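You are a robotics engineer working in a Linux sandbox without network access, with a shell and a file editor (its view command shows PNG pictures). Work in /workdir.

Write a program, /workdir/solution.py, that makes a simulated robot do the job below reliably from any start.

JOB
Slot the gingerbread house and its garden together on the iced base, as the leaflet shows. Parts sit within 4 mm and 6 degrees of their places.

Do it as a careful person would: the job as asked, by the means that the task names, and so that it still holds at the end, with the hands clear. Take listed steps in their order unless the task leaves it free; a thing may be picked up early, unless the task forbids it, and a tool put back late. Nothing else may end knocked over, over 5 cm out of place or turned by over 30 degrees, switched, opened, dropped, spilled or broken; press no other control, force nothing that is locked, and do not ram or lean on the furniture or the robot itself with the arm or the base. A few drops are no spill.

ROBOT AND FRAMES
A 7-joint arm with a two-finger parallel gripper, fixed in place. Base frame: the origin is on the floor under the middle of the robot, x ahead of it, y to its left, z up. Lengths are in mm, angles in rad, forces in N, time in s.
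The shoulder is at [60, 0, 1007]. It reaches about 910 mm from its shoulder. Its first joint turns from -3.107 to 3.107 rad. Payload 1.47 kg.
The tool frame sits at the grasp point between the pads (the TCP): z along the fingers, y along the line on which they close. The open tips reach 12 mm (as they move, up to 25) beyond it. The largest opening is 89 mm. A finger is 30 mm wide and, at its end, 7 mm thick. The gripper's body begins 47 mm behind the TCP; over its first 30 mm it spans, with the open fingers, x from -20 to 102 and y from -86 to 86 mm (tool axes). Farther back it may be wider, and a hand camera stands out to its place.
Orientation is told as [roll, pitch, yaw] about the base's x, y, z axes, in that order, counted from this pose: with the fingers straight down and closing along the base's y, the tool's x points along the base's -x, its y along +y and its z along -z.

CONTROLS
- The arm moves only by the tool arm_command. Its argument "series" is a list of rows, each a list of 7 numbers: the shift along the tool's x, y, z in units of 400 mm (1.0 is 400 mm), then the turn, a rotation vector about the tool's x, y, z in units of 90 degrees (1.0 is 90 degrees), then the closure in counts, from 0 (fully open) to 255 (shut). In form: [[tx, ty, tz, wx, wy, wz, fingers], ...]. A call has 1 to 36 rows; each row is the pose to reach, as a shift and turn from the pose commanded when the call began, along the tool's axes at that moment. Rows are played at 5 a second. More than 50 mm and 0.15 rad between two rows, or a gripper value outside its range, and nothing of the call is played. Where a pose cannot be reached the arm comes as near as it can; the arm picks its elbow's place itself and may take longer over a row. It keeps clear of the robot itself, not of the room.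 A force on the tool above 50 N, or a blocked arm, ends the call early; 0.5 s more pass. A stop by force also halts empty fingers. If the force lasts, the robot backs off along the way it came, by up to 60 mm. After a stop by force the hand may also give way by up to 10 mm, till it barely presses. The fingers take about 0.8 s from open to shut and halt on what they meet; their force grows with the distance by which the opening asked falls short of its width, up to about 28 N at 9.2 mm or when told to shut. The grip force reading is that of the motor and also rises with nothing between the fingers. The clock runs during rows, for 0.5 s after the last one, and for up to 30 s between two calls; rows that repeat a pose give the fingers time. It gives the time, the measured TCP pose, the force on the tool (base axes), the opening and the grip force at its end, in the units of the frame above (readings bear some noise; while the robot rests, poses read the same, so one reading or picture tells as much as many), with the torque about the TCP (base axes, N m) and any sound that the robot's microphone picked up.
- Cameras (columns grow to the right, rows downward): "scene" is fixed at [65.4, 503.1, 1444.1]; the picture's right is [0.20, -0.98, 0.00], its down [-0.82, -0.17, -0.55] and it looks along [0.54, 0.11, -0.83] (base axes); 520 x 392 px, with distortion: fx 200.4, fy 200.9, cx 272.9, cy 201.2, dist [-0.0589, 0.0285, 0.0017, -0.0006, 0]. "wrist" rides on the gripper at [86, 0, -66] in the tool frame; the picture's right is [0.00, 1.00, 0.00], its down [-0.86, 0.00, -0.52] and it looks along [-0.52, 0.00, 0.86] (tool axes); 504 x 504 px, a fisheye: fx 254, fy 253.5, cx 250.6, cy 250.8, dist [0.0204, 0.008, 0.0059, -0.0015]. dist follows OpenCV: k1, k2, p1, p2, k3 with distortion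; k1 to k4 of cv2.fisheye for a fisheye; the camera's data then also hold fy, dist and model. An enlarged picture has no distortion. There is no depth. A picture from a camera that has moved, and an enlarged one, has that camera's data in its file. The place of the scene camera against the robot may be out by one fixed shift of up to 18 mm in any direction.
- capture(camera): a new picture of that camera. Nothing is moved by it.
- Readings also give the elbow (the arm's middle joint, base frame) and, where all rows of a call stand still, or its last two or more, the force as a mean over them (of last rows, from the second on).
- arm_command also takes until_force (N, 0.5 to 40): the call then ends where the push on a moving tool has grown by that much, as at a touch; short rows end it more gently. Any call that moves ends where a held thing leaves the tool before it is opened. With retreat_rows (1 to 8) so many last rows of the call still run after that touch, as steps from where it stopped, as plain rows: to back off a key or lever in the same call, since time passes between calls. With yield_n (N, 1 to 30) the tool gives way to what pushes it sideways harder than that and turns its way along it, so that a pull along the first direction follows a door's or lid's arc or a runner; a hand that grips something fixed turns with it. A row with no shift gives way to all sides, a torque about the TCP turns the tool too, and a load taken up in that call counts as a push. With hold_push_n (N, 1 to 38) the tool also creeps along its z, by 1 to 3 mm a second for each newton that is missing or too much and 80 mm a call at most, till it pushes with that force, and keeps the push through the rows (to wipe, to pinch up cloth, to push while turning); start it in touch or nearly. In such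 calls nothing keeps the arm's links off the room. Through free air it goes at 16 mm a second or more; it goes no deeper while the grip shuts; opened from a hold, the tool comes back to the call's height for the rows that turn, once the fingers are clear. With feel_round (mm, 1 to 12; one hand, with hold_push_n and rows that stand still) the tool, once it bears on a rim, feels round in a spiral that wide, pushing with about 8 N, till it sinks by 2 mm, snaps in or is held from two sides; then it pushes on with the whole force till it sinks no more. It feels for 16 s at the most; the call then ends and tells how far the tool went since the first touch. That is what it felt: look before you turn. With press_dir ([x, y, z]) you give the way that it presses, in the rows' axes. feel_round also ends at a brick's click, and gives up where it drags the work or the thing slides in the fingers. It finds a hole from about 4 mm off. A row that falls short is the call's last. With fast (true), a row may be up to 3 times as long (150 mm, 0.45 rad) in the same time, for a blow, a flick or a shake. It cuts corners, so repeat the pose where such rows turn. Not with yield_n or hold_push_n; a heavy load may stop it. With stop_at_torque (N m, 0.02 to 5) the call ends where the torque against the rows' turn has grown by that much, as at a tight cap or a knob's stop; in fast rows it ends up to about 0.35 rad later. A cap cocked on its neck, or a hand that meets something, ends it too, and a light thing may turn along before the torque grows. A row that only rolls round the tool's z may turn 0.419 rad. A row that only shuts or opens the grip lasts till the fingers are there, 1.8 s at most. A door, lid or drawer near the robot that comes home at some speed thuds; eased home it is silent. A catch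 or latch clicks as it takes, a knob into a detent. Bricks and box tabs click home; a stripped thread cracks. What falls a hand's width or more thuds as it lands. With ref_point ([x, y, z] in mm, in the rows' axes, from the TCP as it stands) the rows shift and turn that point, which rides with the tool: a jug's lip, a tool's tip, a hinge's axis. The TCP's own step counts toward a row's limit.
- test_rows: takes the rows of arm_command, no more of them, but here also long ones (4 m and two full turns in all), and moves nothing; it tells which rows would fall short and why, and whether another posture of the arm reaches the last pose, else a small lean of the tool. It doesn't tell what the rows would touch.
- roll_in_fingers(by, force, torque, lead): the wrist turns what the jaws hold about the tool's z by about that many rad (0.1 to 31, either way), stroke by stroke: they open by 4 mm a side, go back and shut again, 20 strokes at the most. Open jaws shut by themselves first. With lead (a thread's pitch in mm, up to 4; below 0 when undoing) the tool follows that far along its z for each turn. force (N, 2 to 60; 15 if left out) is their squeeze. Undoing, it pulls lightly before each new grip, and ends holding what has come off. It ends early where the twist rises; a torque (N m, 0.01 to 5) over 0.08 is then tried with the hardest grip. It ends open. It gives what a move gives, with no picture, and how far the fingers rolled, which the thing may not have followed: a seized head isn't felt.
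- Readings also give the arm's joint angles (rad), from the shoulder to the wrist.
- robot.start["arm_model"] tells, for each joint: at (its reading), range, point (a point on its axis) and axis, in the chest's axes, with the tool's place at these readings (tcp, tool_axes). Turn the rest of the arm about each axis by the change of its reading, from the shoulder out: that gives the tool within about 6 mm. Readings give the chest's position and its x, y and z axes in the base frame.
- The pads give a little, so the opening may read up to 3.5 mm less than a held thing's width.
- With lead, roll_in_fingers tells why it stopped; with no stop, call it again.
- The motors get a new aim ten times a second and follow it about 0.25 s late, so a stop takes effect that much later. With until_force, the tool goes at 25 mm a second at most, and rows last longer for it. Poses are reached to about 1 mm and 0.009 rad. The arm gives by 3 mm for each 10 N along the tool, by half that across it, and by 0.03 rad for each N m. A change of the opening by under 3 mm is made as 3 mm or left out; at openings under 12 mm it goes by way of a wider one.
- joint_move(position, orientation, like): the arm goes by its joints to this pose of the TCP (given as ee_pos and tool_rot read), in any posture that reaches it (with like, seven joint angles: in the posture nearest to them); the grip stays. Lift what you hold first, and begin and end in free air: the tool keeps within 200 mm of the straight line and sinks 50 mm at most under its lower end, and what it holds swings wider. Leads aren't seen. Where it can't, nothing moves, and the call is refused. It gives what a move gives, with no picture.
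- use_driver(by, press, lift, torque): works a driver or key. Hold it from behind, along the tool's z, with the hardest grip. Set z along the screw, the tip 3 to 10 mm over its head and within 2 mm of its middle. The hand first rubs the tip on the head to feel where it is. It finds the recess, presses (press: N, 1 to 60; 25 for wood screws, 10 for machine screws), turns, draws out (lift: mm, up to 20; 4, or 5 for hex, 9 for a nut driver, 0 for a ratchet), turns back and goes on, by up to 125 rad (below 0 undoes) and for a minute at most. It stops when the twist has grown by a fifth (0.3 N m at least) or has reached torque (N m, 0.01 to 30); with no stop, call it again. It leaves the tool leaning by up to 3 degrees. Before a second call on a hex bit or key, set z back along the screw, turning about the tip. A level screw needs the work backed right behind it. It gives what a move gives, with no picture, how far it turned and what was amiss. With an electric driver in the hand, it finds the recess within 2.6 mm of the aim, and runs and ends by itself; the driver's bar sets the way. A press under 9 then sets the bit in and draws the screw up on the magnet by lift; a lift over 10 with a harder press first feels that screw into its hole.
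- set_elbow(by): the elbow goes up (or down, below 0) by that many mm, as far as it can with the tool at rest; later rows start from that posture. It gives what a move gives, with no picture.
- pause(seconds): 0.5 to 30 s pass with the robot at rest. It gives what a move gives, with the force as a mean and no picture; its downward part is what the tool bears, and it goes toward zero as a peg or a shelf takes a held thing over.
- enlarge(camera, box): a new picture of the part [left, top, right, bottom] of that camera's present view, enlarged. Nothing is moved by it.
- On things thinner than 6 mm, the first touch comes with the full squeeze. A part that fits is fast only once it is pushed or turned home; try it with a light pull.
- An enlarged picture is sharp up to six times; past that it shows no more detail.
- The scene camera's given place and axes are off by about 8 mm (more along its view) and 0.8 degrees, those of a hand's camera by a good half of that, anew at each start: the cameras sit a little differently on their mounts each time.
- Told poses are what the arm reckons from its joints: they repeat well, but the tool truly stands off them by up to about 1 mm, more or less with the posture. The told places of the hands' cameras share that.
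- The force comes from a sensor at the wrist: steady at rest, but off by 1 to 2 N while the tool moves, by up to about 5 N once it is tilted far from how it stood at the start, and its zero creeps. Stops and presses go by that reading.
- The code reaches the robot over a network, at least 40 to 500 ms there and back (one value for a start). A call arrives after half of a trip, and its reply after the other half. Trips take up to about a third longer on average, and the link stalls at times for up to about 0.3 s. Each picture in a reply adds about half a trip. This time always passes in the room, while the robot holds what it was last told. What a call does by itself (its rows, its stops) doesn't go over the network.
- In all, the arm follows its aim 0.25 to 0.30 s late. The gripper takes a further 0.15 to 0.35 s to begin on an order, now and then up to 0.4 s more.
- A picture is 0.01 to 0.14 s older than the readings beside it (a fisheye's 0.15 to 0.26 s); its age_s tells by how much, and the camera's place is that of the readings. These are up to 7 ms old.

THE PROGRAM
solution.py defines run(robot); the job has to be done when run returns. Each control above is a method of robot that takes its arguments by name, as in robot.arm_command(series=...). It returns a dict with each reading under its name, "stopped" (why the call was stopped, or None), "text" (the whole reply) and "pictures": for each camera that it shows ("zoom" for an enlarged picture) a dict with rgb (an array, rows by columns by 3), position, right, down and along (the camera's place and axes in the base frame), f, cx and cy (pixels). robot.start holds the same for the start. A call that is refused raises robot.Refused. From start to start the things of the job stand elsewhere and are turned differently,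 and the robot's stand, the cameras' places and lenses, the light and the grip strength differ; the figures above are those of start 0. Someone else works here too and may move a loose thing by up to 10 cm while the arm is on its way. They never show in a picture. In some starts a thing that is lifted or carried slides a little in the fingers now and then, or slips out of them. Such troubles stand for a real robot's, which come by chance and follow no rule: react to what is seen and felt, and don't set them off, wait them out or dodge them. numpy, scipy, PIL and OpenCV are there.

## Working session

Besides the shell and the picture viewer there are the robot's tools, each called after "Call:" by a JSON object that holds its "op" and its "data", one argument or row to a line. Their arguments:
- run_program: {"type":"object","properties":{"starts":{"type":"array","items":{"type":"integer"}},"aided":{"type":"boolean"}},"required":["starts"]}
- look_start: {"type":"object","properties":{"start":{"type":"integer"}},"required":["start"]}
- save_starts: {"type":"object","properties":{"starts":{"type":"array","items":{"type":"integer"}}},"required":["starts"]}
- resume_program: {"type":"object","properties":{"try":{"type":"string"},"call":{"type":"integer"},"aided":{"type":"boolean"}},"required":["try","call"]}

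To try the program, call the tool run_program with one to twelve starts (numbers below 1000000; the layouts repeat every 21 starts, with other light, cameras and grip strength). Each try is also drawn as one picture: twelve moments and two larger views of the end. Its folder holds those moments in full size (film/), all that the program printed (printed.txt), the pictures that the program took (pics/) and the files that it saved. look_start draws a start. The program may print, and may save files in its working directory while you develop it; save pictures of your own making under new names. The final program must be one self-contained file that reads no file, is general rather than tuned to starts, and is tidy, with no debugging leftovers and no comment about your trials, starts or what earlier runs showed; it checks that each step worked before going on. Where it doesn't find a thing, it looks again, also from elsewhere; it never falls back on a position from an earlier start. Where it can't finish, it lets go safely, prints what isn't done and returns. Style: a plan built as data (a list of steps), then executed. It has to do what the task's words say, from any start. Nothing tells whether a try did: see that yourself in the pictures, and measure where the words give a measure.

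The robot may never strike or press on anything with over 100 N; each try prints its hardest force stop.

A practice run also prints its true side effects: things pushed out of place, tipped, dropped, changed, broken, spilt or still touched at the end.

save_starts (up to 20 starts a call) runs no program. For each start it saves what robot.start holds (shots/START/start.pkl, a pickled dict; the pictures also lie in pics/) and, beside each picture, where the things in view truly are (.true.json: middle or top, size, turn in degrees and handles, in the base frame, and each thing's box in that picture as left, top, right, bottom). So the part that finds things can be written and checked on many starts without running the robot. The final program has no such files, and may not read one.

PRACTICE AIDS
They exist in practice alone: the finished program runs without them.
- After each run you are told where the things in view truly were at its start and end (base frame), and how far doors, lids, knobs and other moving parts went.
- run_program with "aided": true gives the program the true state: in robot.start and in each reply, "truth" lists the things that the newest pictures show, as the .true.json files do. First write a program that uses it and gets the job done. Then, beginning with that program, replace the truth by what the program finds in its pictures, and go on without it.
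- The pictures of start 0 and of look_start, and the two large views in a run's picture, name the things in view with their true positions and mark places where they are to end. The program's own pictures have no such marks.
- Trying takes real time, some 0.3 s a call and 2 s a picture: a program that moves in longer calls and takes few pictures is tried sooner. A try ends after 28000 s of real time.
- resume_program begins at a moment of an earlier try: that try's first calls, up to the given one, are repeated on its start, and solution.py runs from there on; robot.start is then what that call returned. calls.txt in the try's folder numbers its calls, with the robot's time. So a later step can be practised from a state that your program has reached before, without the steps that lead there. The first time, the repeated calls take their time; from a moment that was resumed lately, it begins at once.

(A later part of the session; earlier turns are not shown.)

```bash
cd /workdir && cat src/70_scene.py
```

```text
# ---------------------------------------------------------------------------------------------
# Looking, and getting about
# ---------------------------------------------------------------------------------------------

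class Eyes:
    """Takes the pictures."""

    def __init__(self, robot, arm):
        self.robot, self.arm, self.wide = robot, arm, robot.start["pictures"]
        self.told_mount = inverse(arm.pose) @ told_pose(self.wide["wrist"])
        self.cameras = {"wrist": Camera(self.told_mount), "scene": Camera(np.eye(4))}
        for name, camera in self.cameras.items():
            camera.gains = grey_gains(self.wide[name]["rgb"])

    def view(self, name, picture):
        carrier = Frame(self.arm.pose if name == "wrist" else told_pose(picture))
        shape = hand(round(self.arm.opening))[name == "scene"]
        return View(picture, self.cameras[name], carrier, Body("hand", shape, self.arm.pose))

    def look(self, name, points=None):
        """A view from that camera, enlarged round the points where they are in sight."""
        wide = self.view(name, self.wide[name])
        places = np.zeros((0, 2)) if points is None else wide.project(points)
        places = places[wide.shows(places, 0)]
        if len(places):
            size = int(np.clip(np.ptp(places, axis=0).max(), 84, 300))
            corner = np.clip((places.min(0) + places.max(0) - size) / 2, 0, (wide.width - size, wide.height - size))
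            left, top = corner.astype(int).tolist()
            picture = self.robot.enlarge(camera=name, box=[left, top, left + size, top + size])["pictures"]["zoom"]
        else:
            picture = self.robot.capture(camera=name)["pictures"][name]
        if name == "wrist":
            self.arm.sighted(told_pose(picture) @ inverse(self.told_mount))
        return self.view(name, picture)


def around(body, margin):
    """The corners of a box round the body."""
    return carry(body.pose, list(product(*zip(body.shape.low - margin, body.shape.high + margin))))


def side_in_sight(part, lenses, bodies):
    """How much of a part's side can be seen from each of the lenses' places."""
    points = carry(part.pose, part.shape.points[::len(part.shape.points) // 24 + 1])
    sights = unit(lenses[:, None] - points)
    rays = points[:, None] + sights[:, :, None] * np.arange(5, 125, 5)[:, None]
    size = part.shape.high - part.shape.low
    seen = np.abs(sights @ part.pose[:3, :2]) @ unit(size[1::-1])
    for body in bodies:
        if body is not part and body.shape.distance(carry(inverse(body.pose), points), 90).min() < 90:
            seen *= body.shape.distance(carry(inverse(body.pose), rays), 1).min(-1) > 0
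    return seen.mean(1)


class Mover:
    """Takes the hand, and what it holds, from place to place without touching anything."""

    ROOM = 16.0
    LENS = np.array([86.0, 0.0, -66.0])
    UNSEEN = (Body("loose things", TABLE, shift(z=TABLE_HEIGHT + 52)),)

    def __init__(self, arm, bodies):
        self.arm, self.kinematics, self.bodies = arm, arm.kinematics, bodies

    def room(self, poses, cap=ROOM, also=()):
        arm, poses = self.arm, np.reshape(poses, (-1, 4, 4))
        others = [body for body in self.bodies if not body.rides_on(arm.tool)] + list(also)
        moving = [(hand(round(arm.opening))[1], np.eye(4))]
        moving += [(body.shape, inverse(arm.pose) @ body.pose) for body in self.bodies if body.rides_on(arm.tool)]
        return np.min([clearance(shape, poses @ T, others, cap) for shape, T in moving], 0)

    def passable(self, poses, room):
        steps = np.array(steps_through(poses, 12, 0.08))
        return self.kinematics.strain(steps).max() < np.inf and self.room(steps, room + 0.1).min() >= room

    def ways_out(self, T):
        """Poses in free air to which a straight move leads from the pose, with their distances."""
        room = min(6, self.room(T)[0]) - 1
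        for lift, pull in product((0, 35, 70, 110, 160, 230), (0, 60, 140)):
            way = shift(*(lift * Z - pull * self.kinematics.outward(T[:3, 3]))) @ T
            if self.kinematics.strain(way) < np.inf and self.room(way, also=self.UNSEEN)[0] >= self.ROOM:
                if lift + pull == 0 or self.kinematics.stretch(T) > 640 or self.passable([T, way], room):
                    yield lift + 1.5 * pull, way

    def route(self, goal):
        arm = self.arm
        (posture,), (awkward,) = self.kinematics.postures(goal)
        if awkward == np.inf:
            raise Trouble("a pose is out of reach")
        windings, (distance, angle) = arm.windings(goal, posture), apart(arm.pose, goal)
        if distance < 130 and angle < 0.5 and not windings:
            if self.passable([arm.pose, goal], min(6, *self.room([arm.pose, goal])) - 1.5):
                return [goal]
        pairs = product(self.ways_out(arm.pose), self.ways_out(goal))
        for (_, out), (_, back) in sorted(pairs, key=lambda pair: pair[0][0] + pair[1][0]):
            sweep = arm.sweep(out, back, windings)
            if self.passable(sweep, self.ROOM - 1):
                return sweep + [goal]
        raise Trouble("no way is free")

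    def travel(self, goal):
        for _ in range(2):
            if self.kinematics.swivel(self.arm.joints) > 0.35:
                self.arm.raise_elbow()
            if self.arm.follow(self.route(goal)):
                return
            if self.arm.stopped:
                break
        raise Trouble("the arm didn't get through")

    def vantages(self, point, distances, part=None):
        """Goes to one pose after another from which the hand camera sees the point, each from a new side.

        With a part, it prefers poses that show the part's side.
        """
        outward, used = bearing(self.kinematics.outward(point)), []
        leans = [(0, 0), (40, 0), (55, 0)] + [(25, towards) for towards in range(0, 360, 60)]
        turns = np.array([tool_turn(outward + yaw * DEG, lean * DEG, outward + towards * DEG)
                          for yaw in range(-140, 141, 35) for lean, towards in leans])
        sights = unit([(-0.18, 0, 1)] + ([(-0.3, -0.8, 1), (-0.3, 0.8, 1)] if part else []))

        def angles(A, B):
            return np.arccos(np.clip((np.einsum("kij,ij->k", A[:, :3, :3], B[:3, :3]) - 1) / 2, -1, 1))

        for distance in distances:
            poses = np.concatenate([shift(*point) @ turns @ shift(*-self.LENS - distance * sight) for sight in sights])
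            lenses = carry_many(poses, self.LENS[None])[:, 0]
            costs = self.kinematics.postures(poses)[1] + 0.5 * leaning(poses) + 0.3 * angles(poses, self.arm.pose)
            for T, lens in used:
                costs += 2 * ramp(-angles(poses, T), -1.6, 0) + 3 * ramp(unit(lenses - point) @ unit(lens - point), 0.8, 1)
            if part:
                costs -= 7 * side_in_sight(part, lenses, self.bodies)
            costs[self.room(poses, 30) < 30] = np.inf
            for k in np.argsort(costs)[:min(6, np.isfinite(costs).sum())]:
                try:
                    self.travel(poses[k])
                except Trouble:
                    continue
                used.append((poses[k], lenses[k]))
                yield
                break

    def overview(self, heading, lean):
        """Goes high up, to look over the table in that direction."""
        shoulder = self.kinematics.points[1] * (1, 1, 0)
        T = shift(*shoulder) @ turn(Z, heading) @ shift(330 + 160 * lean, 0, TABLE_HEIGHT + 370) @ tool_turn(0, lean)
        if self.arm.pose[2, 3] < TABLE_HEIGHT + 340:
            with suppress(Trouble):
                return self.travel(T)
        if not self.arm.jump(T, self.kinematics.postures(T)[0][0]):
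            self.travel(T)


# ---------------------------------------------------------------------------------------------
# Keeping track of where things are
# ---------------------------------------------------------------------------------------------

BOARDS = {"base": (BASE, BASE_MARKS), "rack": (RACK, RACK_MARKS), "tray": (TRAY, TRAY_MARKS)}
ON_TABLE = freedom((5, 5, 0.03), (0.03, 0.03, 1.5))
JUST_MEASURED = freedom((1.5, 1.5, 0.03), (0.03, 0.03, 0.4))
UNDER_HAND = freedom((5, 5, 1), (0.15, 0.15, 1.5))


class Scene:
    """Finds the things on the table and measures them."""

    def __init__(self, eyes, mover):
        self.eyes, self.mover, self.bodies = eyes, mover, mover.bodies
        self.table = Body("table", TABLE, shift(z=TABLE_HEIGHT))
        self.boards = {name: Body(name, shape, np.eye(4)) for name, (shape, _) in BOARDS.items()}
        self.base, self.leaflet = self.boards["base"], Body("leaflet", LEAFLET, np.eye(4))
        self.parts = [Part(step, step.stock, self.boards[step.board]) if step.board else Part(step, np.eye(4))
                      for step in PLAN]
        self.bodies.append(self.table)

    def load(self, board):
        return [board] + [part for part in self.parts if part.parent is board]

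    def know(self, *bodies):
        self.bodies += [body for body in bodies if body not in self.bodies]

    def forget(self, body):
        self.bodies[:] = [other for other in self.bodies if other is not body]

    def fit(self, views, bodies, free, reach, priors=None):
        """A fit in which boards lie level on the table, and the fixed camera may be a little off."""
        level = {board: spot(*board.position[:2], self.table.position[2] - board.shape.low[2], bearing(board.pose[:, 0]))
                 for board in self.boards.values() if board in free}
        fixed = self.eyes.cameras["scene"]
        if any(view.camera is fixed for view in views):
            free = {fixed: freedom(1.5, 0.02)} | free
        return Fit(views, bodies, free, self.bodies, reach, level | (priors or {}))

    def look_over(self, turns, lean=25):
        """Wide views of the table from high up, round the direction of the base."""
        heading, views = bearing(self.mover.kinematics.outward(self.base.position)), []
        for angle in turns:
            with suppress(Trouble):
                self.mover.overview(np.clip(heading + angle * DEG, -2, 2), lean * DEG)
            views.append(self.eyes.look("wrist"))
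        return views

    def survey(self):
        """Finds the boards and the leaflet, and calibrates both cameras on them."""
        eyes, height = self.eyes, self.table.position[2]
        first = [eyes.view(name, picture) for name, picture in eyes.wide.items()]
        self.base.local = max((vote([view], BASE_MARKS, height) for view in first), key=lambda found: found[0])[1]
        views = self.look_over((0,), 50) + self.look_over((40, 0, -40))
        self.guess_boards(views)
        self.leaflet.local = vote(views, LEAFLET_MARKS, height, 100, 6)[1]
        if clearance(LEAFLET, self.leaflet.pose, self.boards.values(), 5)[0] > -5:
            self.know(self.leaflet)
        for board in self.boards.values():
            self.find_board(board, self.calibrate if board is self.base else self.measure_board)
        self.calibrate_fixed_camera()
        return views

    def guess_boards(self, views):
        for name, board in self.boards.items():
            board.local = vote(views, BOARDS[name][1], self.table.position[2])[1] @ shift(z=BOARD)
            self.know(*self.load(board))

    def find_board(self, board, measure):
        """Measures a board where it should be; if it isn't there, looks for it, farther round each time."""
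        for turns in ((0, 40, -40), (80, 20, -20, -80), (120, 60, -60, -120)):
            if measure(board):
                return
            views = self.look_over(turns)
            board.local = vote(views, BOARDS[board.name][1], self.table.position[2])[1] @ shift(z=BOARD)
        if not measure(board):
            raise Trouble(f"the {board.name} isn't to be seen")

    def calibrate(self, base):
        """Measures the base from several sides, and with it the hand camera's mount and colour cast."""
        camera, views, fit = self.eyes.cameras["wrist"], [], None
        for _ in self.mover.vantages(base.position, (320, 220, 220, 220)):
            views.append(self.eyes.look("wrist", around(base, 10)))
            if len(views) == 1:
                self.balance(views[0])
                if self.fit(views, [base], {base: freedom(10, (0.5, 0.5, 3))}, 14).support(base)[1] < 0.5:
                    return False
        if len(views) > 2:
            fit = self.fit(views, [base], {base: freedom(10, (0.05, 0.05, 3)), camera: freedom(5, 0.6)}, 10,
                           {camera: self.eyes.told_mount})
            self.table.local = shift(z=base.position[2] + BASE.low[2])
        return fit is not None and fit.support(base)[1] > 0.6

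    def balance(self, view):
        """Sets a camera's gains so that the icing on the base is white."""
        cells = np.array(list(product(range(-120, 121, 4), range(-100, 101, 4), [0])))
        places = view.project(carry(self.base.pose, cells))
        columns, rows = places[view.shows(places)].astype(int).T
        if len(rows) > 200:
            view.camera.gains = grey_gains(view.picture["rgb"][rows, columns])
            view.balance()

    def calibrate_fixed_camera(self):
        camera = self.eyes.cameras["scene"]
        views = [self.eyes.look("scene", around(board, 25)) for board in self.boards.values()]
        self.balance(views[0])
        for view in views:
            view.balance()
        seen, guessed = vote(views[:1], BASE_MARKS, self.table.position[2])
        offset = self.base.position - guessed[:3, 3] - BOARD * Z
        if seen > 0.5 and np.linalg.norm(offset) < 50:
            camera.local = shift(*(offset @ views[0].pose[:3, :3]))
        bodies = [body for board in self.boards.values() for body in self.load(board)]
        self.fit(views, bodies, {camera: freedom(15, 1)}, 14, {camera: np.eye(4)})

    def measure_board(self, board):
        """Measures a board and what stands on it from above. Tells whether it is there."""
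        for _ in self.mover.vantages(carry(board.pose, board.shape.centre), (320, 260)):
            view = self.eyes.look("wrist", around(board, 20))
            fit = self.fit([view], self.load(board), {board: freedom((10, 10, 1.5), (0.15, 0.15, 3))}, 16)
            if np.divide(*np.sum([(found, found / (share + 1e-9)) for found, share in
                                  map(fit.support, self.load(board))], 0) + (0, 1)) > 0.5:
                return True
        return False

    def measure(self, part, closely):
        """Measures a part where it should be, or from afar its board. Tells whether it is there."""
        board = part.parent
        view = self.eyes.look("wrist", around(part, 90 if board and not closely else 30))
        if not board:
            part.put(part.pose, Frame(shift(*part.middle)))
            fit = self.fit([view], [part], {part.parent: ON_TABLE}, 6 if closely else 10)
        elif closely:
            fit = self.fit([view], self.load(board), {part: part.kind.play, board: JUST_MEASURED}, 3.5)
        else:
            fit = self.fit([view], self.load(board), {board: ON_TABLE}, 10)
        found = fit.finds(part) or (board and not closely and fit.finds(board))
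        if not found:
            fit.undo()
        part.put(part.pose, board)
        return found

    def measure_held(self, part, place, least_slip=None):
        """Measures how the part lies in the fingers, and the board under it. Tells whether the board is there.

        The hand camera judges heights poorly. So the part is taken to sit as deep in the fingers as it
        did, unless both cameras together show that it has slid by more than least_slip.
        """
        board, goal, hold = place.parent, Body("", part.shape, place.goal()), part.parent
        near = [body for body in self.load(board)[1:] if np.linalg.norm(body.position - goal.position) < 110]
        view = self.eyes.look("wrist", np.r_[around(part, 8), around(goal, 20)])

        def fitted(views, slid, reach):
            free = {board: UNDER_HAND, hold: hold.play(slid)} | {body: freedom(0.5, 0.3) for body in near}
            return self.fit(views, [board, part] + near, free, reach, {hold: hold.likeliest()})

        if least_slip:
            fit = fitted([view, self.eyes.look("scene", around(goal, 70))], True, 8)
            slip = between(fit.before[hold], hold.local)
            if not fit.finds(part) or max(abs(slip[2]), 140 * abs(slip[4])) < least_slip:
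                hold.local = fit.before[hold]
        fit = fitted([view], False, 5)
        if part.kind is CANES:
            self.count_stripes(view, part, fit.before[hold])
        return any(fit.finds(body) for body in [board] + near)

    def count_stripes(self, view, cane, before):
        """Finds the tilt of a held cane. Its stripes look alike, so the fit starts from several."""
        hold, results = cane.parent, []
        start = before @ shift(y=between(before, hold.local)[1])
        for angle in (0, 3, -3, 6, -6):
            hold.local = start @ turn(Y, angle * DEG)
            fit = self.fit([view], [cane], {hold: freedom((1.5, 0.05, 0.02), (0.15, 3, 0.15))}, 2.5, {hold: start})
            results.append((fit.support(cane)[0] * (1 - 0.01 * abs(angle)), hold.local))
        hold.local = max(results, key=lambda result: result[0])[1]

    def examine(self, part, from_here=False):
        """Measures a part from two sides. Tells whether it is about where it should be."""
        points, board = around(part, 25), part.parent
        views = [self.eyes.look("wrist", points)] if from_here else []
        for _ in self.mover.vantages(points.mean(0), [200] * (2 - len(views)), part):
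            views.append(self.eyes.look("wrist", points))
        free = {part: part.kind.misfit if board else freedom(3, 5)}
        if board:
            free |= {board: ON_TABLE} | {view.carrier: freedom(0.5, 0.12) for view in views}
        fit = self.fit(views, self.load(board) if board else [part], free, 6)
        if not fit.finds(part):
            fit.undo()
            return False
        if not board:
            self.lay_level(part)
        if part.kind is SNOWMEN:
            self.find_nose(part, views)
        return True

    def floors(self):
        return self.table.position[2] + np.array([0, BOARD, -BASE.low[2]])

    def lay_level(self, part):
        """Takes a part that is seen all but at rest on the table or on a board to lie just so."""
        ups = [part.pose[:3, :3] @ rest[2, :3] for rest in part.kind.rests]
        up, middle = max(ups, key=lambda up: up[2]), part.middle
        if up[2] > np.cos(4 * DEG):
            T = stood(part.shape, turn(np.cross(up, Z), 1) @ pose(part.pose[:3, :3]))
            ground = [self.table] + list(self.boards.values())
            for floor in self.floors():
                there = shift(*middle[:2], floor) @ T
                if abs(carry(there, part.shape.centre)[2] - middle[2]) < 3:
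                    if abs(clearance(part.shape, there, ground, 1)[0]) < 0.5:
                        return part.put(there)

    def find(self, part, views=()):
        """Finds a part that isn't where it should be."""
        self.forget(part)
        tried = []
        for point in self.hunches(part, views):
            if sum(np.linalg.norm(point - other) < 30 for other in tried) < 2:
                tried.append(point)
                if self.identify(part, point):
                    return
        raise Trouble(f"the {part.name} isn't to be seen")

    def hunches(self, part, views):
        """Where to look for a part: where it was last, wherever something stands out, and on the boards."""
        height = self.table.position[2] + 28
        if not views:
            yield np.r_[part.middle[:2], height]
        for turns in ((0, 40, -40), (20, -20, -65, 65), (0, 45, 90, -45, -90)):
            yield from self.oddities(views or self.look_over(turns), height)[:4]
            for board in sorted(self.boards.values(), key=lambda board: np.linalg.norm(board.position - part.middle)):
                yield np.r_[carry(board.pose, board.shape.centre)[:2], height]
            views = ()

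    def oddities(self, views, height):
        """Points within reach where the views show something unknown on the table, the plainest first."""
        known, cells = [body for body in self.bodies if body is not self.table], plane(height)
        busy, seen = sum(corners_and_curves(view, view.cover(known + [view.hand], 4) | view.cover(
            [body for body in known if body is self.leaflet], 20), height) for view in views)
        reach = np.linalg.norm((cells - self.mover.kinematics.points[1])[..., :2], axis=-1)
        score = busy / (seen + 1) * (reach > 250) * (reach < 950)
        for body in known:
            if body.parent is None:
                margin = 28 if body is self.leaflet else 8
                score *= body.shape.distance(carry(inverse(body.pose), cells - 18 * Z), 30) > margin
        peaks = (score == maximum_filter(score, 19)) & (score > 0.03)
        return cells[peaks][np.argsort(-score[peaks])]

    def identify(self, part, point):
        """Looks from several sides whether the part is near the point, and measures how it lies."""
        box = point + np.c_[rectangle(230, 230), np.zeros(4)]
        views = [self.eyes.look("wrist", box) for _ in self.mover.vantages(point, (240, 240, 240))]
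        if len(views) > 1 and self.recognise(part, point, views):
            self.know(part)
            if part.kind is SNOWMEN:
                self.find_nose(part, views)
            if self.examine(part):
                return True
        self.forget(part)
        return False

    def recognise(self, part, point, views):
        """Puts the part where its outline fits the views best. Tells whether it does fit."""
        known = [body for body in self.bodies if body is not self.table]
        ghost, middle = Body(part.name, part.shape, np.eye(4)), shift(*part.shape.centre)

        def tried(T):
            ghost.put(T, Frame(T @ middle))
            fit = Fit(views, [ghost], {ghost.parent: freedom(4, 6)}, self.bodies + [ghost], 4)
            found, share = fit.support(ghost)
            adrift = ramp(abs(clearance(part.shape, ghost.pose, self.bodies, 10)[0]), 2.5, 8)
            return found * share ** 2 * (1 - 0.8 * adrift), found > 30 and share > 0.55, ghost.pose

        def best(results):
            return max(results, key=lambda result: result[0])

        sheets = [Sheet(view, part.shape, point, known) for view in views]
        first = best(map(tried, likely_poses(sheets, part.kind, point, self.floors()[:2])))
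        flips = Rotation.create_group("O" if part.kind is CHIMNEYS else "D2").as_matrix()
        _, fits, T = best([first] + [tried(first[2] @ middle @ pose(R) @ inverse(middle)) for R in flips])
        if fits:
            part.put(T)
        return fits

    def find_nose(self, snowman, views):
        """Turns the snowman about his axis to where the views show his nose. Tells whether they do."""
        angles, nose = np.arange(0, 360, 1.5) * DEG, np.array([(0, -y, 38) for y in (12.2, 13.2, 14.2)])
        points = carry_many(snowman.pose @ np.array([turn(Z, angle) for angle in angles]), nose)
        score = np.zeros(len(angles))
        for view in views:
            depth, _ = view.trace(points[:, 1], [Body("", Shape(*SNOWMAN.solids[:-1]), snowman.pose)])
            clear = depth > np.linalg.norm(points[:, 1] - view.pose[:3, 3], axis=1)
            score += clear * likeness(ORANGE, view.sample(view.project(points))).mean(1)
        score = gaussian_filter1d(score, 2.5, mode="wrap")
        if score.max() > 0.25:
            snowman.local = snowman.local @ turn(Z, angles[score.argmax()])
        return score.max() > 0.25
```

```bash
cd /workdir && cat src/75_insert.py src/80_build.py src/50_arm.py
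```

```text
# ---------------------------------------------------------------------------------------------
# Setting a part in by sight and touch
# ---------------------------------------------------------------------------------------------

class Guess:
    """The odds of where an opening truly is, counted from where it is seen to be."""

    CELL = 0.1
    GRID = np.stack(np.meshgrid(*[np.arange(-50, 51) * CELL] * 2, indexing="ij"), -1)

    def __init__(self, window, across, doubt):
        """The sight is surer across the pads than along them."""
        self.window = window
        distance = np.hypot(self.GRID @ across / 0.7, self.GRID @ (across[1], -across[0]) / 1.1) / doubt
        self.odds = (1 + distance ** 2 / 4) ** -3

    def best(self):
        chance = uniform_filter(self.odds, 2 * np.round(self.window / self.CELL) + 1, mode="constant")
        chance = gaussian_filter(chance, 0.3 / self.CELL, mode="constant")
        return self.GRID[np.unravel_index(chance.argmax(), chance.shape)]

    def rule_out(self, offset, widening, far_end, push):
        """Takes in that the part met something at the offset.

        far_end holds the log odds that its +x end did, and push is the sideways force on it.
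        """
        miss = offset - self.GRID
        along, across = np.moveaxis(expit((self.window + widening - np.abs(miss)) / 0.15), -1, 0)
        self.odds *= 0.02 + 0.5 * (1 - across) + across * (1 - along) * expit(far_end * np.sign(miss[..., 0]))
        self.odds *= expit(-2 * ramp(np.linalg.norm(push), 1, 2) * (miss @ unit(push)))
        self.odds /= self.odds.sum()


class Insertion:
    """Brings the held part over a place, lines it up by sight and lowers it by touch.

    Levels are heights over the place. The last rim that the part has to pass is sharp, so there it
    goes down step by step: at rest the wrist feels a touch too light to turn the part in the fingers.
    """

    TOUCH, PRESS, STEP, SEATED, TRIES = 1.3, 3.0, 1.2, 4.0, 20

    def __init__(self, scene, part):
        self.scene, self.arm, self.part, self.hold = scene, scene.mover.arm, part, part.parent
        self.place, self.doubt = self.hold.place, 1 if self.hold.origin.parent else 1.5
        self.rim = DEPTH if self.place.entry > 2 * DEPTH else self.place.entry

    def over(self, level, offset=(0, 0)):
        return self.place.goal(offset, level) @ inverse(self.part.pose) @ self.arm.pose

    def error(self):
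        return between(self.place.pose, self.part.pose @ inverse(self.place.stance))

    def level(self):
        return self.error()[2]

    def look(self, wary=False):
        if not self.arm.holds:
            raise Trouble(f"the {self.part.name} slipped out")
        if self.place.parent and not self.scene.measure_held(self.part, self.place, wary * 6 / self.doubt):
            raise Trouble(f"the {self.place.parent.name} isn't where it was")

    def line_up(self, level, offset):
        for _ in range(3):
            if np.linalg.norm(self.error()[3:]) > 0.3 * DEG:
                self.arm.settle(self.over(level, offset), self.place.pose[:3, 2])

    def lower(self, level, offset, step):
        way = [self.over(self.level() - 1, offset), self.over(level, offset)]
        return self.arm.follow(way, step=step, until_force=self.PRESS)

    def load(self, rest):
        """The force and the torque on the tool since it read so, in the place's axes."""
        return (self.arm.wrench - rest) @ self.place.pose[:3, :3]

    def probe(self, offset):
        """Lowers the part at the offset till it meets something. Returns the load then."""
        arm, rest = self.arm, self.arm.wrench
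        if self.level() > self.rim + 9:
            if self.level() > self.place.entry > self.rim:
                self.line_up(self.place.entry + 5, offset)
            if not self.lower(self.rim + 5, offset, 1.8):
                return self.load(rest)
            self.look()
        self.line_up(self.rim + 4.5, offset)
        rest = arm.wrench
        for level in self.rim + self.STEP * np.arange(2, -4, -1):
            if not arm.send([self.over(level, offset)] * 3) or self.load(rest)[0, 2] > self.TOUCH:
                return self.load(rest)
        self.lower(-2.5, offset, 0.9)
        return self.load(rest)

    def far_end(self, force, torque):
        """The log odds that the foot of the part was met at its +x end, and not at the other."""
        points, goal = carry(self.place.stance, self.part.shape.points), self.place.pose
        half = points[points[:, 2] < 1, 0].max() * (self.rim == DEPTH)
        x, _, z = carry(inverse(goal), self.arm.pose[:3, 3]) - self.error()[:3]
        spot_x = x + (-z * force[0] - torque[1]) / max(force[2], self.TOUCH)
        return np.clip(2 * half * spot_x / 30 ** 2, -2.5, 2.5)

    def first_guess(self):
        return Guess(self.place.window, unit(self.hold.pose[:3, 1] @ self.place.pose[:3, :2]), self.doubt)

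    def run(self):
        arm, hold, entry = self.arm, self.hold, self.place.entry
        self.scene.mover.travel(self.over(entry + 18))
        self.look(wary=True)
        if apart(arm.pose, self.over(entry + 14))[0] > 6:
            arm.follow([self.over(entry + 16)], step=4)
        guess = self.first_guess()
        for attempt in range(self.TRIES):
            offset = guess.best()
            force, torque = self.probe(offset)
            level = self.level()
            early = level - (entry if level > entry - 4 else self.rim)
            if arm.holds and (self.place.parent is None or (level < self.SEATED and early < 2)):
                return
            if 2 <= early < 8:
                hold.local = hold.local @ shift(z=-early / (hold.pose[:3, 2] @ self.place.pose[:3, 2]))
                guess = self.first_guess()
            else:
                guess.rule_out(self.error()[:2], 1.2 * (level > self.rim + 6), self.far_end(force, torque), force[:2])
            arm.follow([self.over(max(self.level(), self.rim) + 4.5, offset)], step=2)
            self.look(wary=attempt % 2)
        raise Trouble(f"the {self.part.name} won't go in")


# ---------------------------------------------------------------------------------------------
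# Doing the steps
# ---------------------------------------------------------------------------------------------

class Builder:
    """Carries out the plan."""

    def __init__(self, robot):
        self.arm = Arm(robot)
        self.kinematics = self.arm.kinematics
        self.mover = Mover(self.arm, [])
        self.scene = Scene(Eyes(robot, self.arm), self.mover)
        self.base = self.scene.base

    def prepare(self):
        self.arm.fingers(gap_for(THICK))
        views = self.scene.survey()
        for part in self.scene.parts:
            if part.step.board is None:
                self.scene.find(part, views)
        self.draw_rack_near()

    def draw_rack_near(self):
        """Pulls the rack round a little by one of its parts, if its far parts are hard to reach."""
        rack, kinematics = self.scene.boards["rack"], self.kinematics
        load = self.scene.load(rack)
        others = [body for body in self.scene.bodies if body not in load and body is not self.scene.table]
        far = [part for part in load[1:] if part.kind in (WALLS, GABLES)]
        middle = shift(*RACK.centre)

        def moved(x, y, degrees):
            return rack.pose @ middle @ spot(x, y, 0, degrees * DEG) @ inverse(middle)

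        def effort(x, y, degrees):
            total = 3 * any((x, y, degrees)) + np.hypot(x, y) / 30 + abs(degrees) / 15
            for part in far:
                grips, _, costs = grips_of(part.kind)
                poses = moved(x, y, degrees) @ part.local @ grips[grips[:, 2, 2] < -0.7]
                total += np.min(costs[grips[:, 2, 2] < -0.7] + 2 * leaning(poses)
                                + 2 * kinematics.strain(shift(z=25) @ poses))
            return total

        shifts = [(0, 0)] + [tuple(point) for radius in (20, 38) for point in circle(radius, 0, 0, 7, np.pi, 2 * np.pi)]
        moves = sorted(((*point, degrees) for point in shifts for degrees in range(-21, 22, 7)),
                       key=lambda move: effort(*move))
        for move in moves[:moves.index((0, 0, 0))]:
            way = steps_through([rack.pose, moved(*move)], 8, 0.05)
            if clearance(RACK, way, others, 7).min() >= min(6, clearance(RACK, rack.pose, others, 7)[0] - 1):
                return self.drag(rack, way[-1])

    def drag(self, board, goal):
        """Slides a board over the table by a part that stands in it."""
        for handle in [part for part in self.scene.load(board)[1:] if part.kind is FENCES]:
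            transfer = choose_transfer(self.kinematics, handle, [handle.pose], 0, self.scene.bodies)
            if transfer:
                grip = self.grasp(handle, transfer).grip
                way = steps_through([board.pose, goal], 2, 0.01)
                self.arm.follow([T @ handle.local @ grip for T in way], step=3, swing=0.02, until_force=25)
                board.local = self.arm.pose @ inverse(handle.local @ grip)
                self.let_go(transfer.width)
                return self.scene.find_board(board, self.scene.measure_board)

    def grasp(self, part, transfer):
        """Looks at the part on the way to it, and closes the fingers on it. Returns the transfer as gripped."""
        arm = self.arm
        arm.fingers(gap_for(transfer.width))
        for back, closely in ((2.5 * STANDOFF, False), (STANDOFF, True)):
            if self.kinematics.postures(part.pose @ transfer.grip @ shift(z=-back))[1][0] == np.inf:
                back = STANDOFF
            self.mover.travel(part.pose @ transfer.grip @ shift(z=-back))
            if not self.scene.measure(part, closely):
                raise Trouble(f"the {part.name} isn't where it was")
        T = part.pose @ transfer.grip
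        if not arm.follow([T @ shift(z=4 - STANDOFF), T], step=4.5, until_force=4.5):
            self.let_go(transfer.width)
            raise Trouble(f"the fingers met something at the {part.name}")
        lean = np.arctan2(*part.pose[2, 1:3])
        if transfer.width < 10 and DEG < abs(lean) < 12 * DEG:
            part.local = part.local @ shift(z=5) @ turn(X, -lean) @ shift(z=-5)
            arm.follow([part.pose @ transfer.grip], step=3, swing=0.04, until_force=4.5)
        off = between(part.pose @ transfer.grip, arm.pose) * (1, 0, 1, 0, 1, 0)
        arm.fingers(transfer.width - part.kind.squeeze)
        if not arm.holds or abs(arm.opening - transfer.width) > 2.5:
            self.let_go(transfer.width)
            raise Trouble(f"the fingers missed the {part.name}")
        return transfer._replace(grip=transfer.grip @ twist(off))

    def let_go(self, width):
        self.arm.fingers(gap_for(width))
        self.arm.follow([self.arm.aim @ shift(z=-STANDOFF)], step=10)

    def next_move(self, part):
        """The grip with which to take the part, and the place to which to bring it.

        That is its own place where a grip suits both ends. Else the snowman is stood in his hole
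        facing any way, or first turned round where he lies.
        """
        def best(goals, board, entry):
            transfer = choose_transfer(self.kinematics, part, goals, entry, self.scene.bodies)
            return [(transfer, Place(transfer.goal, board, entry))] if transfer else []

        goal, entry = self.base.pose @ part.step.place, part.step.entry
        turns = [turn(Z, angle * DEG) for angle in range(30, 360, 30)]
        moves = best([goal @ T for T in part.kind.symmetries], self.base, entry)
        if part.kind is SNOWMEN and part.parent is not self.base:
            moves += [(transfer._replace(cost=transfer.cost + 4), place)
                      for transfer, place in best([goal @ T for T in turns], self.base, entry)]
        if not moves and part.parent is None:
            middle, inward = shift(*carry(part.pose, part.shape.centre)), -self.kinematics.outward(part.position)
            goals = [middle @ T @ inverse(middle) @ part.pose for T in turns]
            moves = best([T for T in goals if T[:3, 2] @ inward > 0.6], None, 0)
        if not moves:
            raise Trouble(f"no grip suits the {part.name}")
        return min(moves, key=lambda move: move[0].cost)

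    def pick(self, part):
        """Takes the part up."""
        arm, depth = self.arm, part.step.entry if part.parent is self.base else STOCK_DEPTH
        others = [body for body in self.scene.parts if body is not part and body in self.scene.bodies]
        if clearance(part.shape, shift(z=depth + 9) @ part.pose, others, 1)[0] < -2:
            raise Trouble(f"something lies on the {part.name}")
        transfer, goal = self.next_move(part)
        transfer = self.grasp(part, transfer)
        Hold(arm.tool, part, transfer, Place(part.pose, part.parent, depth), goal)
        if not arm.follow([shift(z=depth + 9) @ arm.aim], step=4):
            raise Trouble(f"the {part.name} didn't come up")

    def put(self, part, place):
        """Sets the held part in the place, lets go and looks at it."""
        Insertion(self.scene, part, place).run()
        width = part.parent.width
        part.put(place.pose, place.parent)
        self.let_go(width)
        if not self.scene.examine(part, from_here=True):
            raise Trouble(f"the {part.name} isn't where it was put")
        if part.parent is self.base and not self.sits(part):
            self.scene.examine(part)

    def sits(self, part):
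        distance, angle = part.error(self.base)
        return part.parent is self.base and distance < 3 and angle < 4.5 * DEG

    def recover(self, part):
        """Finds out how things stand after a trouble."""
        arm, scene = self.arm, self.scene
        if part.rides_on(arm.tool):
            if arm.holds:
                return scene.find_board(self.base, scene.measure_board)
            hold = part.parent
            place = min(hold.origin, hold.goal, key=lambda place: np.linalg.norm(place.position - part.position))
            part.put(place.pose, place.parent)
            self.let_go(hold.width)
        if part in scene.bodies:
            if part.parent:
                scene.find_board(part.parent, scene.measure_board)
            if not scene.examine(part):
                scene.forget(part)

    def achieve(self, part):
        """Works on one step till its part sits in its place."""
        for _ in range(8):
            try:
                if part not in self.scene.bodies:
                    self.scene.find(part)
                if not self.sits(part):
                    if not part.rides_on(self.arm.tool):
                        self.pick(part)
                    self.put(part, part.parent.goal)
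                if self.sits(part):
                    return
            except Trouble:
                with suppress(Trouble):
                    self.recover(part)
        raise Trouble(f"the {part.name} can't be put in its place")

    def build(self):
        self.prepare()
        for part in self.scene.parts:
            self.achieve(part)
        for part in self.scene.parts:
            self.scene.examine(part)


def run(robot):
    Builder(robot).build()
# ---------------------------------------------------------------------------------------------
# The arm
# ---------------------------------------------------------------------------------------------

FINGERS_DOWN = pose(np.diag([-1.0, 1.0, -1.0]))


class Trouble(Exception):
    """A step didn't go as planned."""


class Kinematics:
    """Forward and inverse kinematics, for many postures at once."""

    def __init__(self, start):
        model = start["arm_model"]
        chest = pose(np.array(start["chest axes"]).T, start["chest position"])
        self.zero = np.array(model["at"])
        self.low, self.high = np.array(model["range"]).T + [[0.15], [-0.15]]
        self.low[0], self.high[0] = -2.3, 2.3
        self.points = carry(chest, model["point"])
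        self.axes = unit(np.array(model["axis"]) @ chest[:3, :3].T)
        self.tool = pose(Rotation.from_matrix(chest[:3, :3] @ np.array(model["tool_axes"]).T).as_matrix(),
                         carry(chest, model["tcp"]))

    def forward(self, joints):
        turns = Rotation.from_rotvec((self.axes * (joints - self.zero)[..., None]).reshape(-1, 3))
        turns = turns.as_matrix().reshape(-1, 7, 3, 3)
        R, t = np.tile(np.eye(3), (len(joints), 1, 1)), np.zeros((len(joints), 3))
        points, axes = [], []
        for k in range(7):
            points.append(R @ self.points[k] + t)
            axes.append(R @ self.axes[k])
            R = R @ turns[:, k]
            t = points[-1] - R @ self.points[k]
        return R @ self.tool[:3, 3] + t, R @ self.tool[:3, :3], np.stack(points, 1), np.stack(axes, 1)

    def solve(self, poses, joints):
        """Postures for the poses, found from the given ones, and by how much each misses."""
        for k in range(30):
            tcp, axes_of_tool, points, axes = self.forward(joints)
            turns = Rotation.from_matrix(poses[:, :3, :3] @ axes_of_tool.transpose(0, 2, 1)).as_rotvec()
            error = np.concatenate([poses[:, :3, 3] - tcp, 200 * turns], 1)
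            miss = np.linalg.norm(error, axis=1)
            loose = ((joints > self.low) & (joints < self.high)) | (k % 4 == 0)
            J = np.concatenate([np.cross(axes, tcp[:, None] - points), 200 * axes], 2)
            J *= (loose * (1, 1, 0.3, 1, 1, 1, 1))[..., None]
            damped = J.transpose(0, 2, 1) @ J + (20 + 5 * miss)[:, None, None] * np.eye(6)
            step = (J @ np.linalg.solve(damped, error[..., None]))[..., 0] * (1, 1, 0.3, 1, 1, 1, 1)
            step *= np.minimum(1, 0.6 / (np.abs(step).max(1, keepdims=True) + 1e-9))
            joints = np.clip(joints + step, self.low, self.high)
        return joints, miss

    def outward(self, point):
        return unit((point - self.points[1]) * (1, 1, 0))

    def swivel(self, joints):
        """How far the elbow is swung away from its highest place."""
        shoulder, elbow, wrist = self.forward(joints[None])[2][0, 1::2]
        upright, arm = (unit(np.cross(wrist - shoulder, v)) for v in (Z, elbow - shoulder))
        return np.arccos(np.clip(upright @ arm, -1, 1))

    def stretch(self, poses):
        """How far the wrist has to be from the shoulder, at least, for each pose."""
        wrist = carry(inverse(self.tool), self.points[5])
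        shoulder = ((self.points[1] - poses[..., :3, 3])[..., None, :] @ poses[..., :3, :3])[..., 0, :]
        return np.hypot(np.linalg.norm(shoulder[..., :2], axis=-1) - np.hypot(*wrist[:2]), shoulder[..., 2] - wrist[2])

    def strain(self, poses):
        """What it costs to reach that far: infinite where out of reach."""
        stretch = self.stretch(poses)
        return np.where(stretch < 642, 4 * ramp(stretch, 610, 645) ** 2, np.inf)

    def postures(self, poses):
        """The elbow-up posture for each pose, and how awkward it is: infinite where out of reach."""
        poses = np.reshape(poses, (-1, 4, 4))
        seeds = np.tile([0, 0.3, 0, 1.6, 0, 1.2, 0], (len(poses), 3, 1))
        seeds[..., 0] = bearing(self.outward(poses[:, :3, 3]).T)[:, None]
        seeds[..., 6] = (-2.1, 0, 2.1)
        joints, miss = self.solve(poses.repeat(3, 0), seeds.reshape(-1, 7))
        awkward = (2 * ramp(np.abs(joints[:, 6]), 2.5, 2.9) + 3 * ramp(-joints[:, 5], -0.6, -0.2)
                   + 2 * ramp(np.abs(joints[:, 4]), 1.0, 2.0) + joints[:, 2] ** 2)
        awkward = np.where(miss < 2, awkward, np.inf).reshape(-1, 3) + self.strain(poses)[:, None]
        return joints.reshape(-1, 3, 7)[np.arange(len(poses)), awkward.argmin(1)], awkward.min(1)


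def tool_turn(yaw, lean=0.0, towards=0.0):
    """The tool with its camera side to the bearing yaw and its fingers leaning towards another."""
    return turn((np.sin(towards), -np.cos(towards), 0), lean) @ turn(Z, yaw + np.pi) @ FINGERS_DOWN


def yaw_and_lean(T):
    """Splits the tool's turn into a yaw and a lean that follows it, as a rotation vector."""
    lean = unit(np.cross(-Z, T[:3, 2])) * np.arccos(np.clip(-T[2, 2], -1, 1))
    return bearing((turn(lean, -1) @ T)[:3, 0]), lean


def steps_through(poses, step, swing):
    """The poses after the first, filled in and thinned out to even steps of at most that size."""
    moves = np.array([between(A, B) for A, B in zip(poses, poses[1:])])
    sizes = np.maximum(np.linalg.norm(moves[:, :3], axis=1) / step, np.linalg.norm(moves[:, 3:], axis=1) / swing)
    ends = np.cumsum(sizes + 1e-9)
    steps = []
    for along in np.linspace(0, ends[-1], int(np.ceil(ends[-1])) + 1)[1:]:
        k = min(np.searchsorted(ends, along), len(ends) - 1)
        steps.append(poses[k] @ twist(moves[k] * (1 - (ends[k] - along) / (sizes[k] + 1e-9))))
    return steps


class Arm:
    """Commands the robot and keeps its latest readings.

    Rows count from the pose last commanded, about which the readings scatter. That pose, the aim,
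    is reckoned from the rows sent and from the mean of the readings since the last long move. The
    hand camera's pictures tell the tool's pose a little differently, and all poses go by them.
    """

    def __init__(self, robot):
        self.robot, self.kinematics, self.tool = robot, Kinematics(robot.start), Frame(np.eye(4))
        self.offset = np.eye(4)
        self.take(robot.start)
        self.closure = self.counts(self.opening)

    @property
    def pose(self):
        return self.tool.local

    def take(self, reply, aim=None):
        angles, position = reply["tool_rot"], reply["ee_pos"]
        self.reading = pose(Rotation.from_euler("xyz", angles).as_matrix(), position) @ FINGERS_DOWN
        self.tool.local = self.reading @ self.offset
        self.wrench = np.array([reply["ft_force"], 1000 * np.array(reply["ft_torque"])])
        self.joints, self.opening = np.array(reply["joint angles"]), reply["gripper_width"]
        self.stopped, self.holds = reply.get("stopped"), reply["grip_force"] > 1 and self.opening > 3
        if aim is None or self.stopped or apart(aim, self.aim)[0] > 20 or apart(aim, self.pose)[0] > 2:
            self.aim, self.readings = self.pose, 1
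        else:
            self.readings = min(self.readings + 1, 4)
            self.aim = aim @ twist(between(aim, self.pose) / self.readings)

    def sighted(self, T):
        """Takes up the tool's pose as a picture tells it."""
        offset = inverse(self.reading) @ T
        self.aim, self.offset, self.tool.local = self.aim @ inverse(self.offset) @ offset, offset, T

    @staticmethod
    def counts(opening):
        return int(np.interp(opening, [0, 22.4, 30, 47.3, 88.8], [255, 190, 170, 120, 0]))

    def send(self, poses, **options):
        """One call with a row for each pose. Tells whether nothing stopped it."""
        scale = np.r_[[400] * 3, [np.pi / 2] * 3]
        rows = [(between(self.aim, T) / scale).tolist() + [self.closure] for T in poses]
        self.take(self.robot.arm_command(series=rows, **options), poses[-1])
        return not self.stopped

    def follow(self, poses, step=36.0, swing=0.12, **options):
        """Goes through the poses and comes to rest. Tells whether it got to the last one."""
        poses = list(poses)
        while poses:
            poses = steps_through([self.aim] + poses, step, swing)
            far = [apart(self.aim, T)[1] > 2.6 or apart(self.aim, T)[0] > 395 for T in poses[:34]] + [True]
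            rows, poses = poses[:far.index(True)], poses[far.index(True):]
            if not self.send(rows + rows[-1:] * (0 if poses else 2), **options):
                return False
            if apart(self.pose, rows[-1])[0] > 8:
                return False
        return True

    def settle(self, T, away):
        """Goes to a pose close by. The arm ignores tiny steps, so it comes to it from a little way off."""
        aside = shift(*(2.5 * away)) @ T @ turn(T[:3, :3].T @ away, 1.25 * DEG)
        return self.send(steps_through([self.aim, aside], 8, 0.05) + [aside, T, T, T])

    def fingers(self, opening):
        self.closure = self.counts(opening)
        aim, readings = self.aim, self.readings
        if self.send([aim]):
            self.aim, self.readings = aim, readings

    def raise_elbow(self):
        try:
            self.take(self.robot.set_elbow(by=300))
        except self.robot.Refused:
            pass

    def jump(self, T, joints):
        """Goes to the pose by the joints. Tells whether it got there."""
        angles = Rotation.from_matrix((T @ FINGERS_DOWN)[:3, :3]).as_euler("xyz")
        try:
            self.take(self.robot.joint_move(position=T[:3, 3].tolist(), orientation=angles.tolist(),
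                                            like=joints.tolist()))
        except self.robot.Refused:
            return False
        return apart(self.pose, T)[0] < 5

    def sweep(self, start, goal, windings):
        """Poses round the robot from the start to the goal, with whole turns added to the tool's yaw."""
        centre = self.kinematics.points[1] * (1, 1, 0)
        ends = []
        for T in (start, goal):
            x, y, z = T[:3, 3] - centre
            yaw, lean = yaw_and_lean(T)
            ends.append([np.hypot(x, y), np.arctan2(y, x), z, yaw, *lean])
        ends[1][3] = ends[0][3] + wrap(ends[1][3] - ends[0][3]) + 2 * np.pi * windings
        return [spot(*(centre + (radius * np.cos(angle), radius * np.sin(angle), z))) @ turn(lean, 1) @ tool_turn(yaw)
                for radius, angle, z, yaw, *lean in np.linspace(*ends, 25)]

    def windings(self, goal, joints):
        """The whole turns to add to the tool's yaw, so that the wrist ends as in that posture."""
        tcp, axes, _, _ = self.kinematics.forward(np.linspace(self.joints, joints, 30))
        yaws = np.unwrap([yaw_and_lean(pose(R, p))[0] for R, p in zip(axes, tcp)])
        return round((yaws[-1] - yaws[0] - wrap(yaw_and_lean(goal)[0] - yaw_and_lean(self.pose)[0])) / (2 * np.pi))
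```

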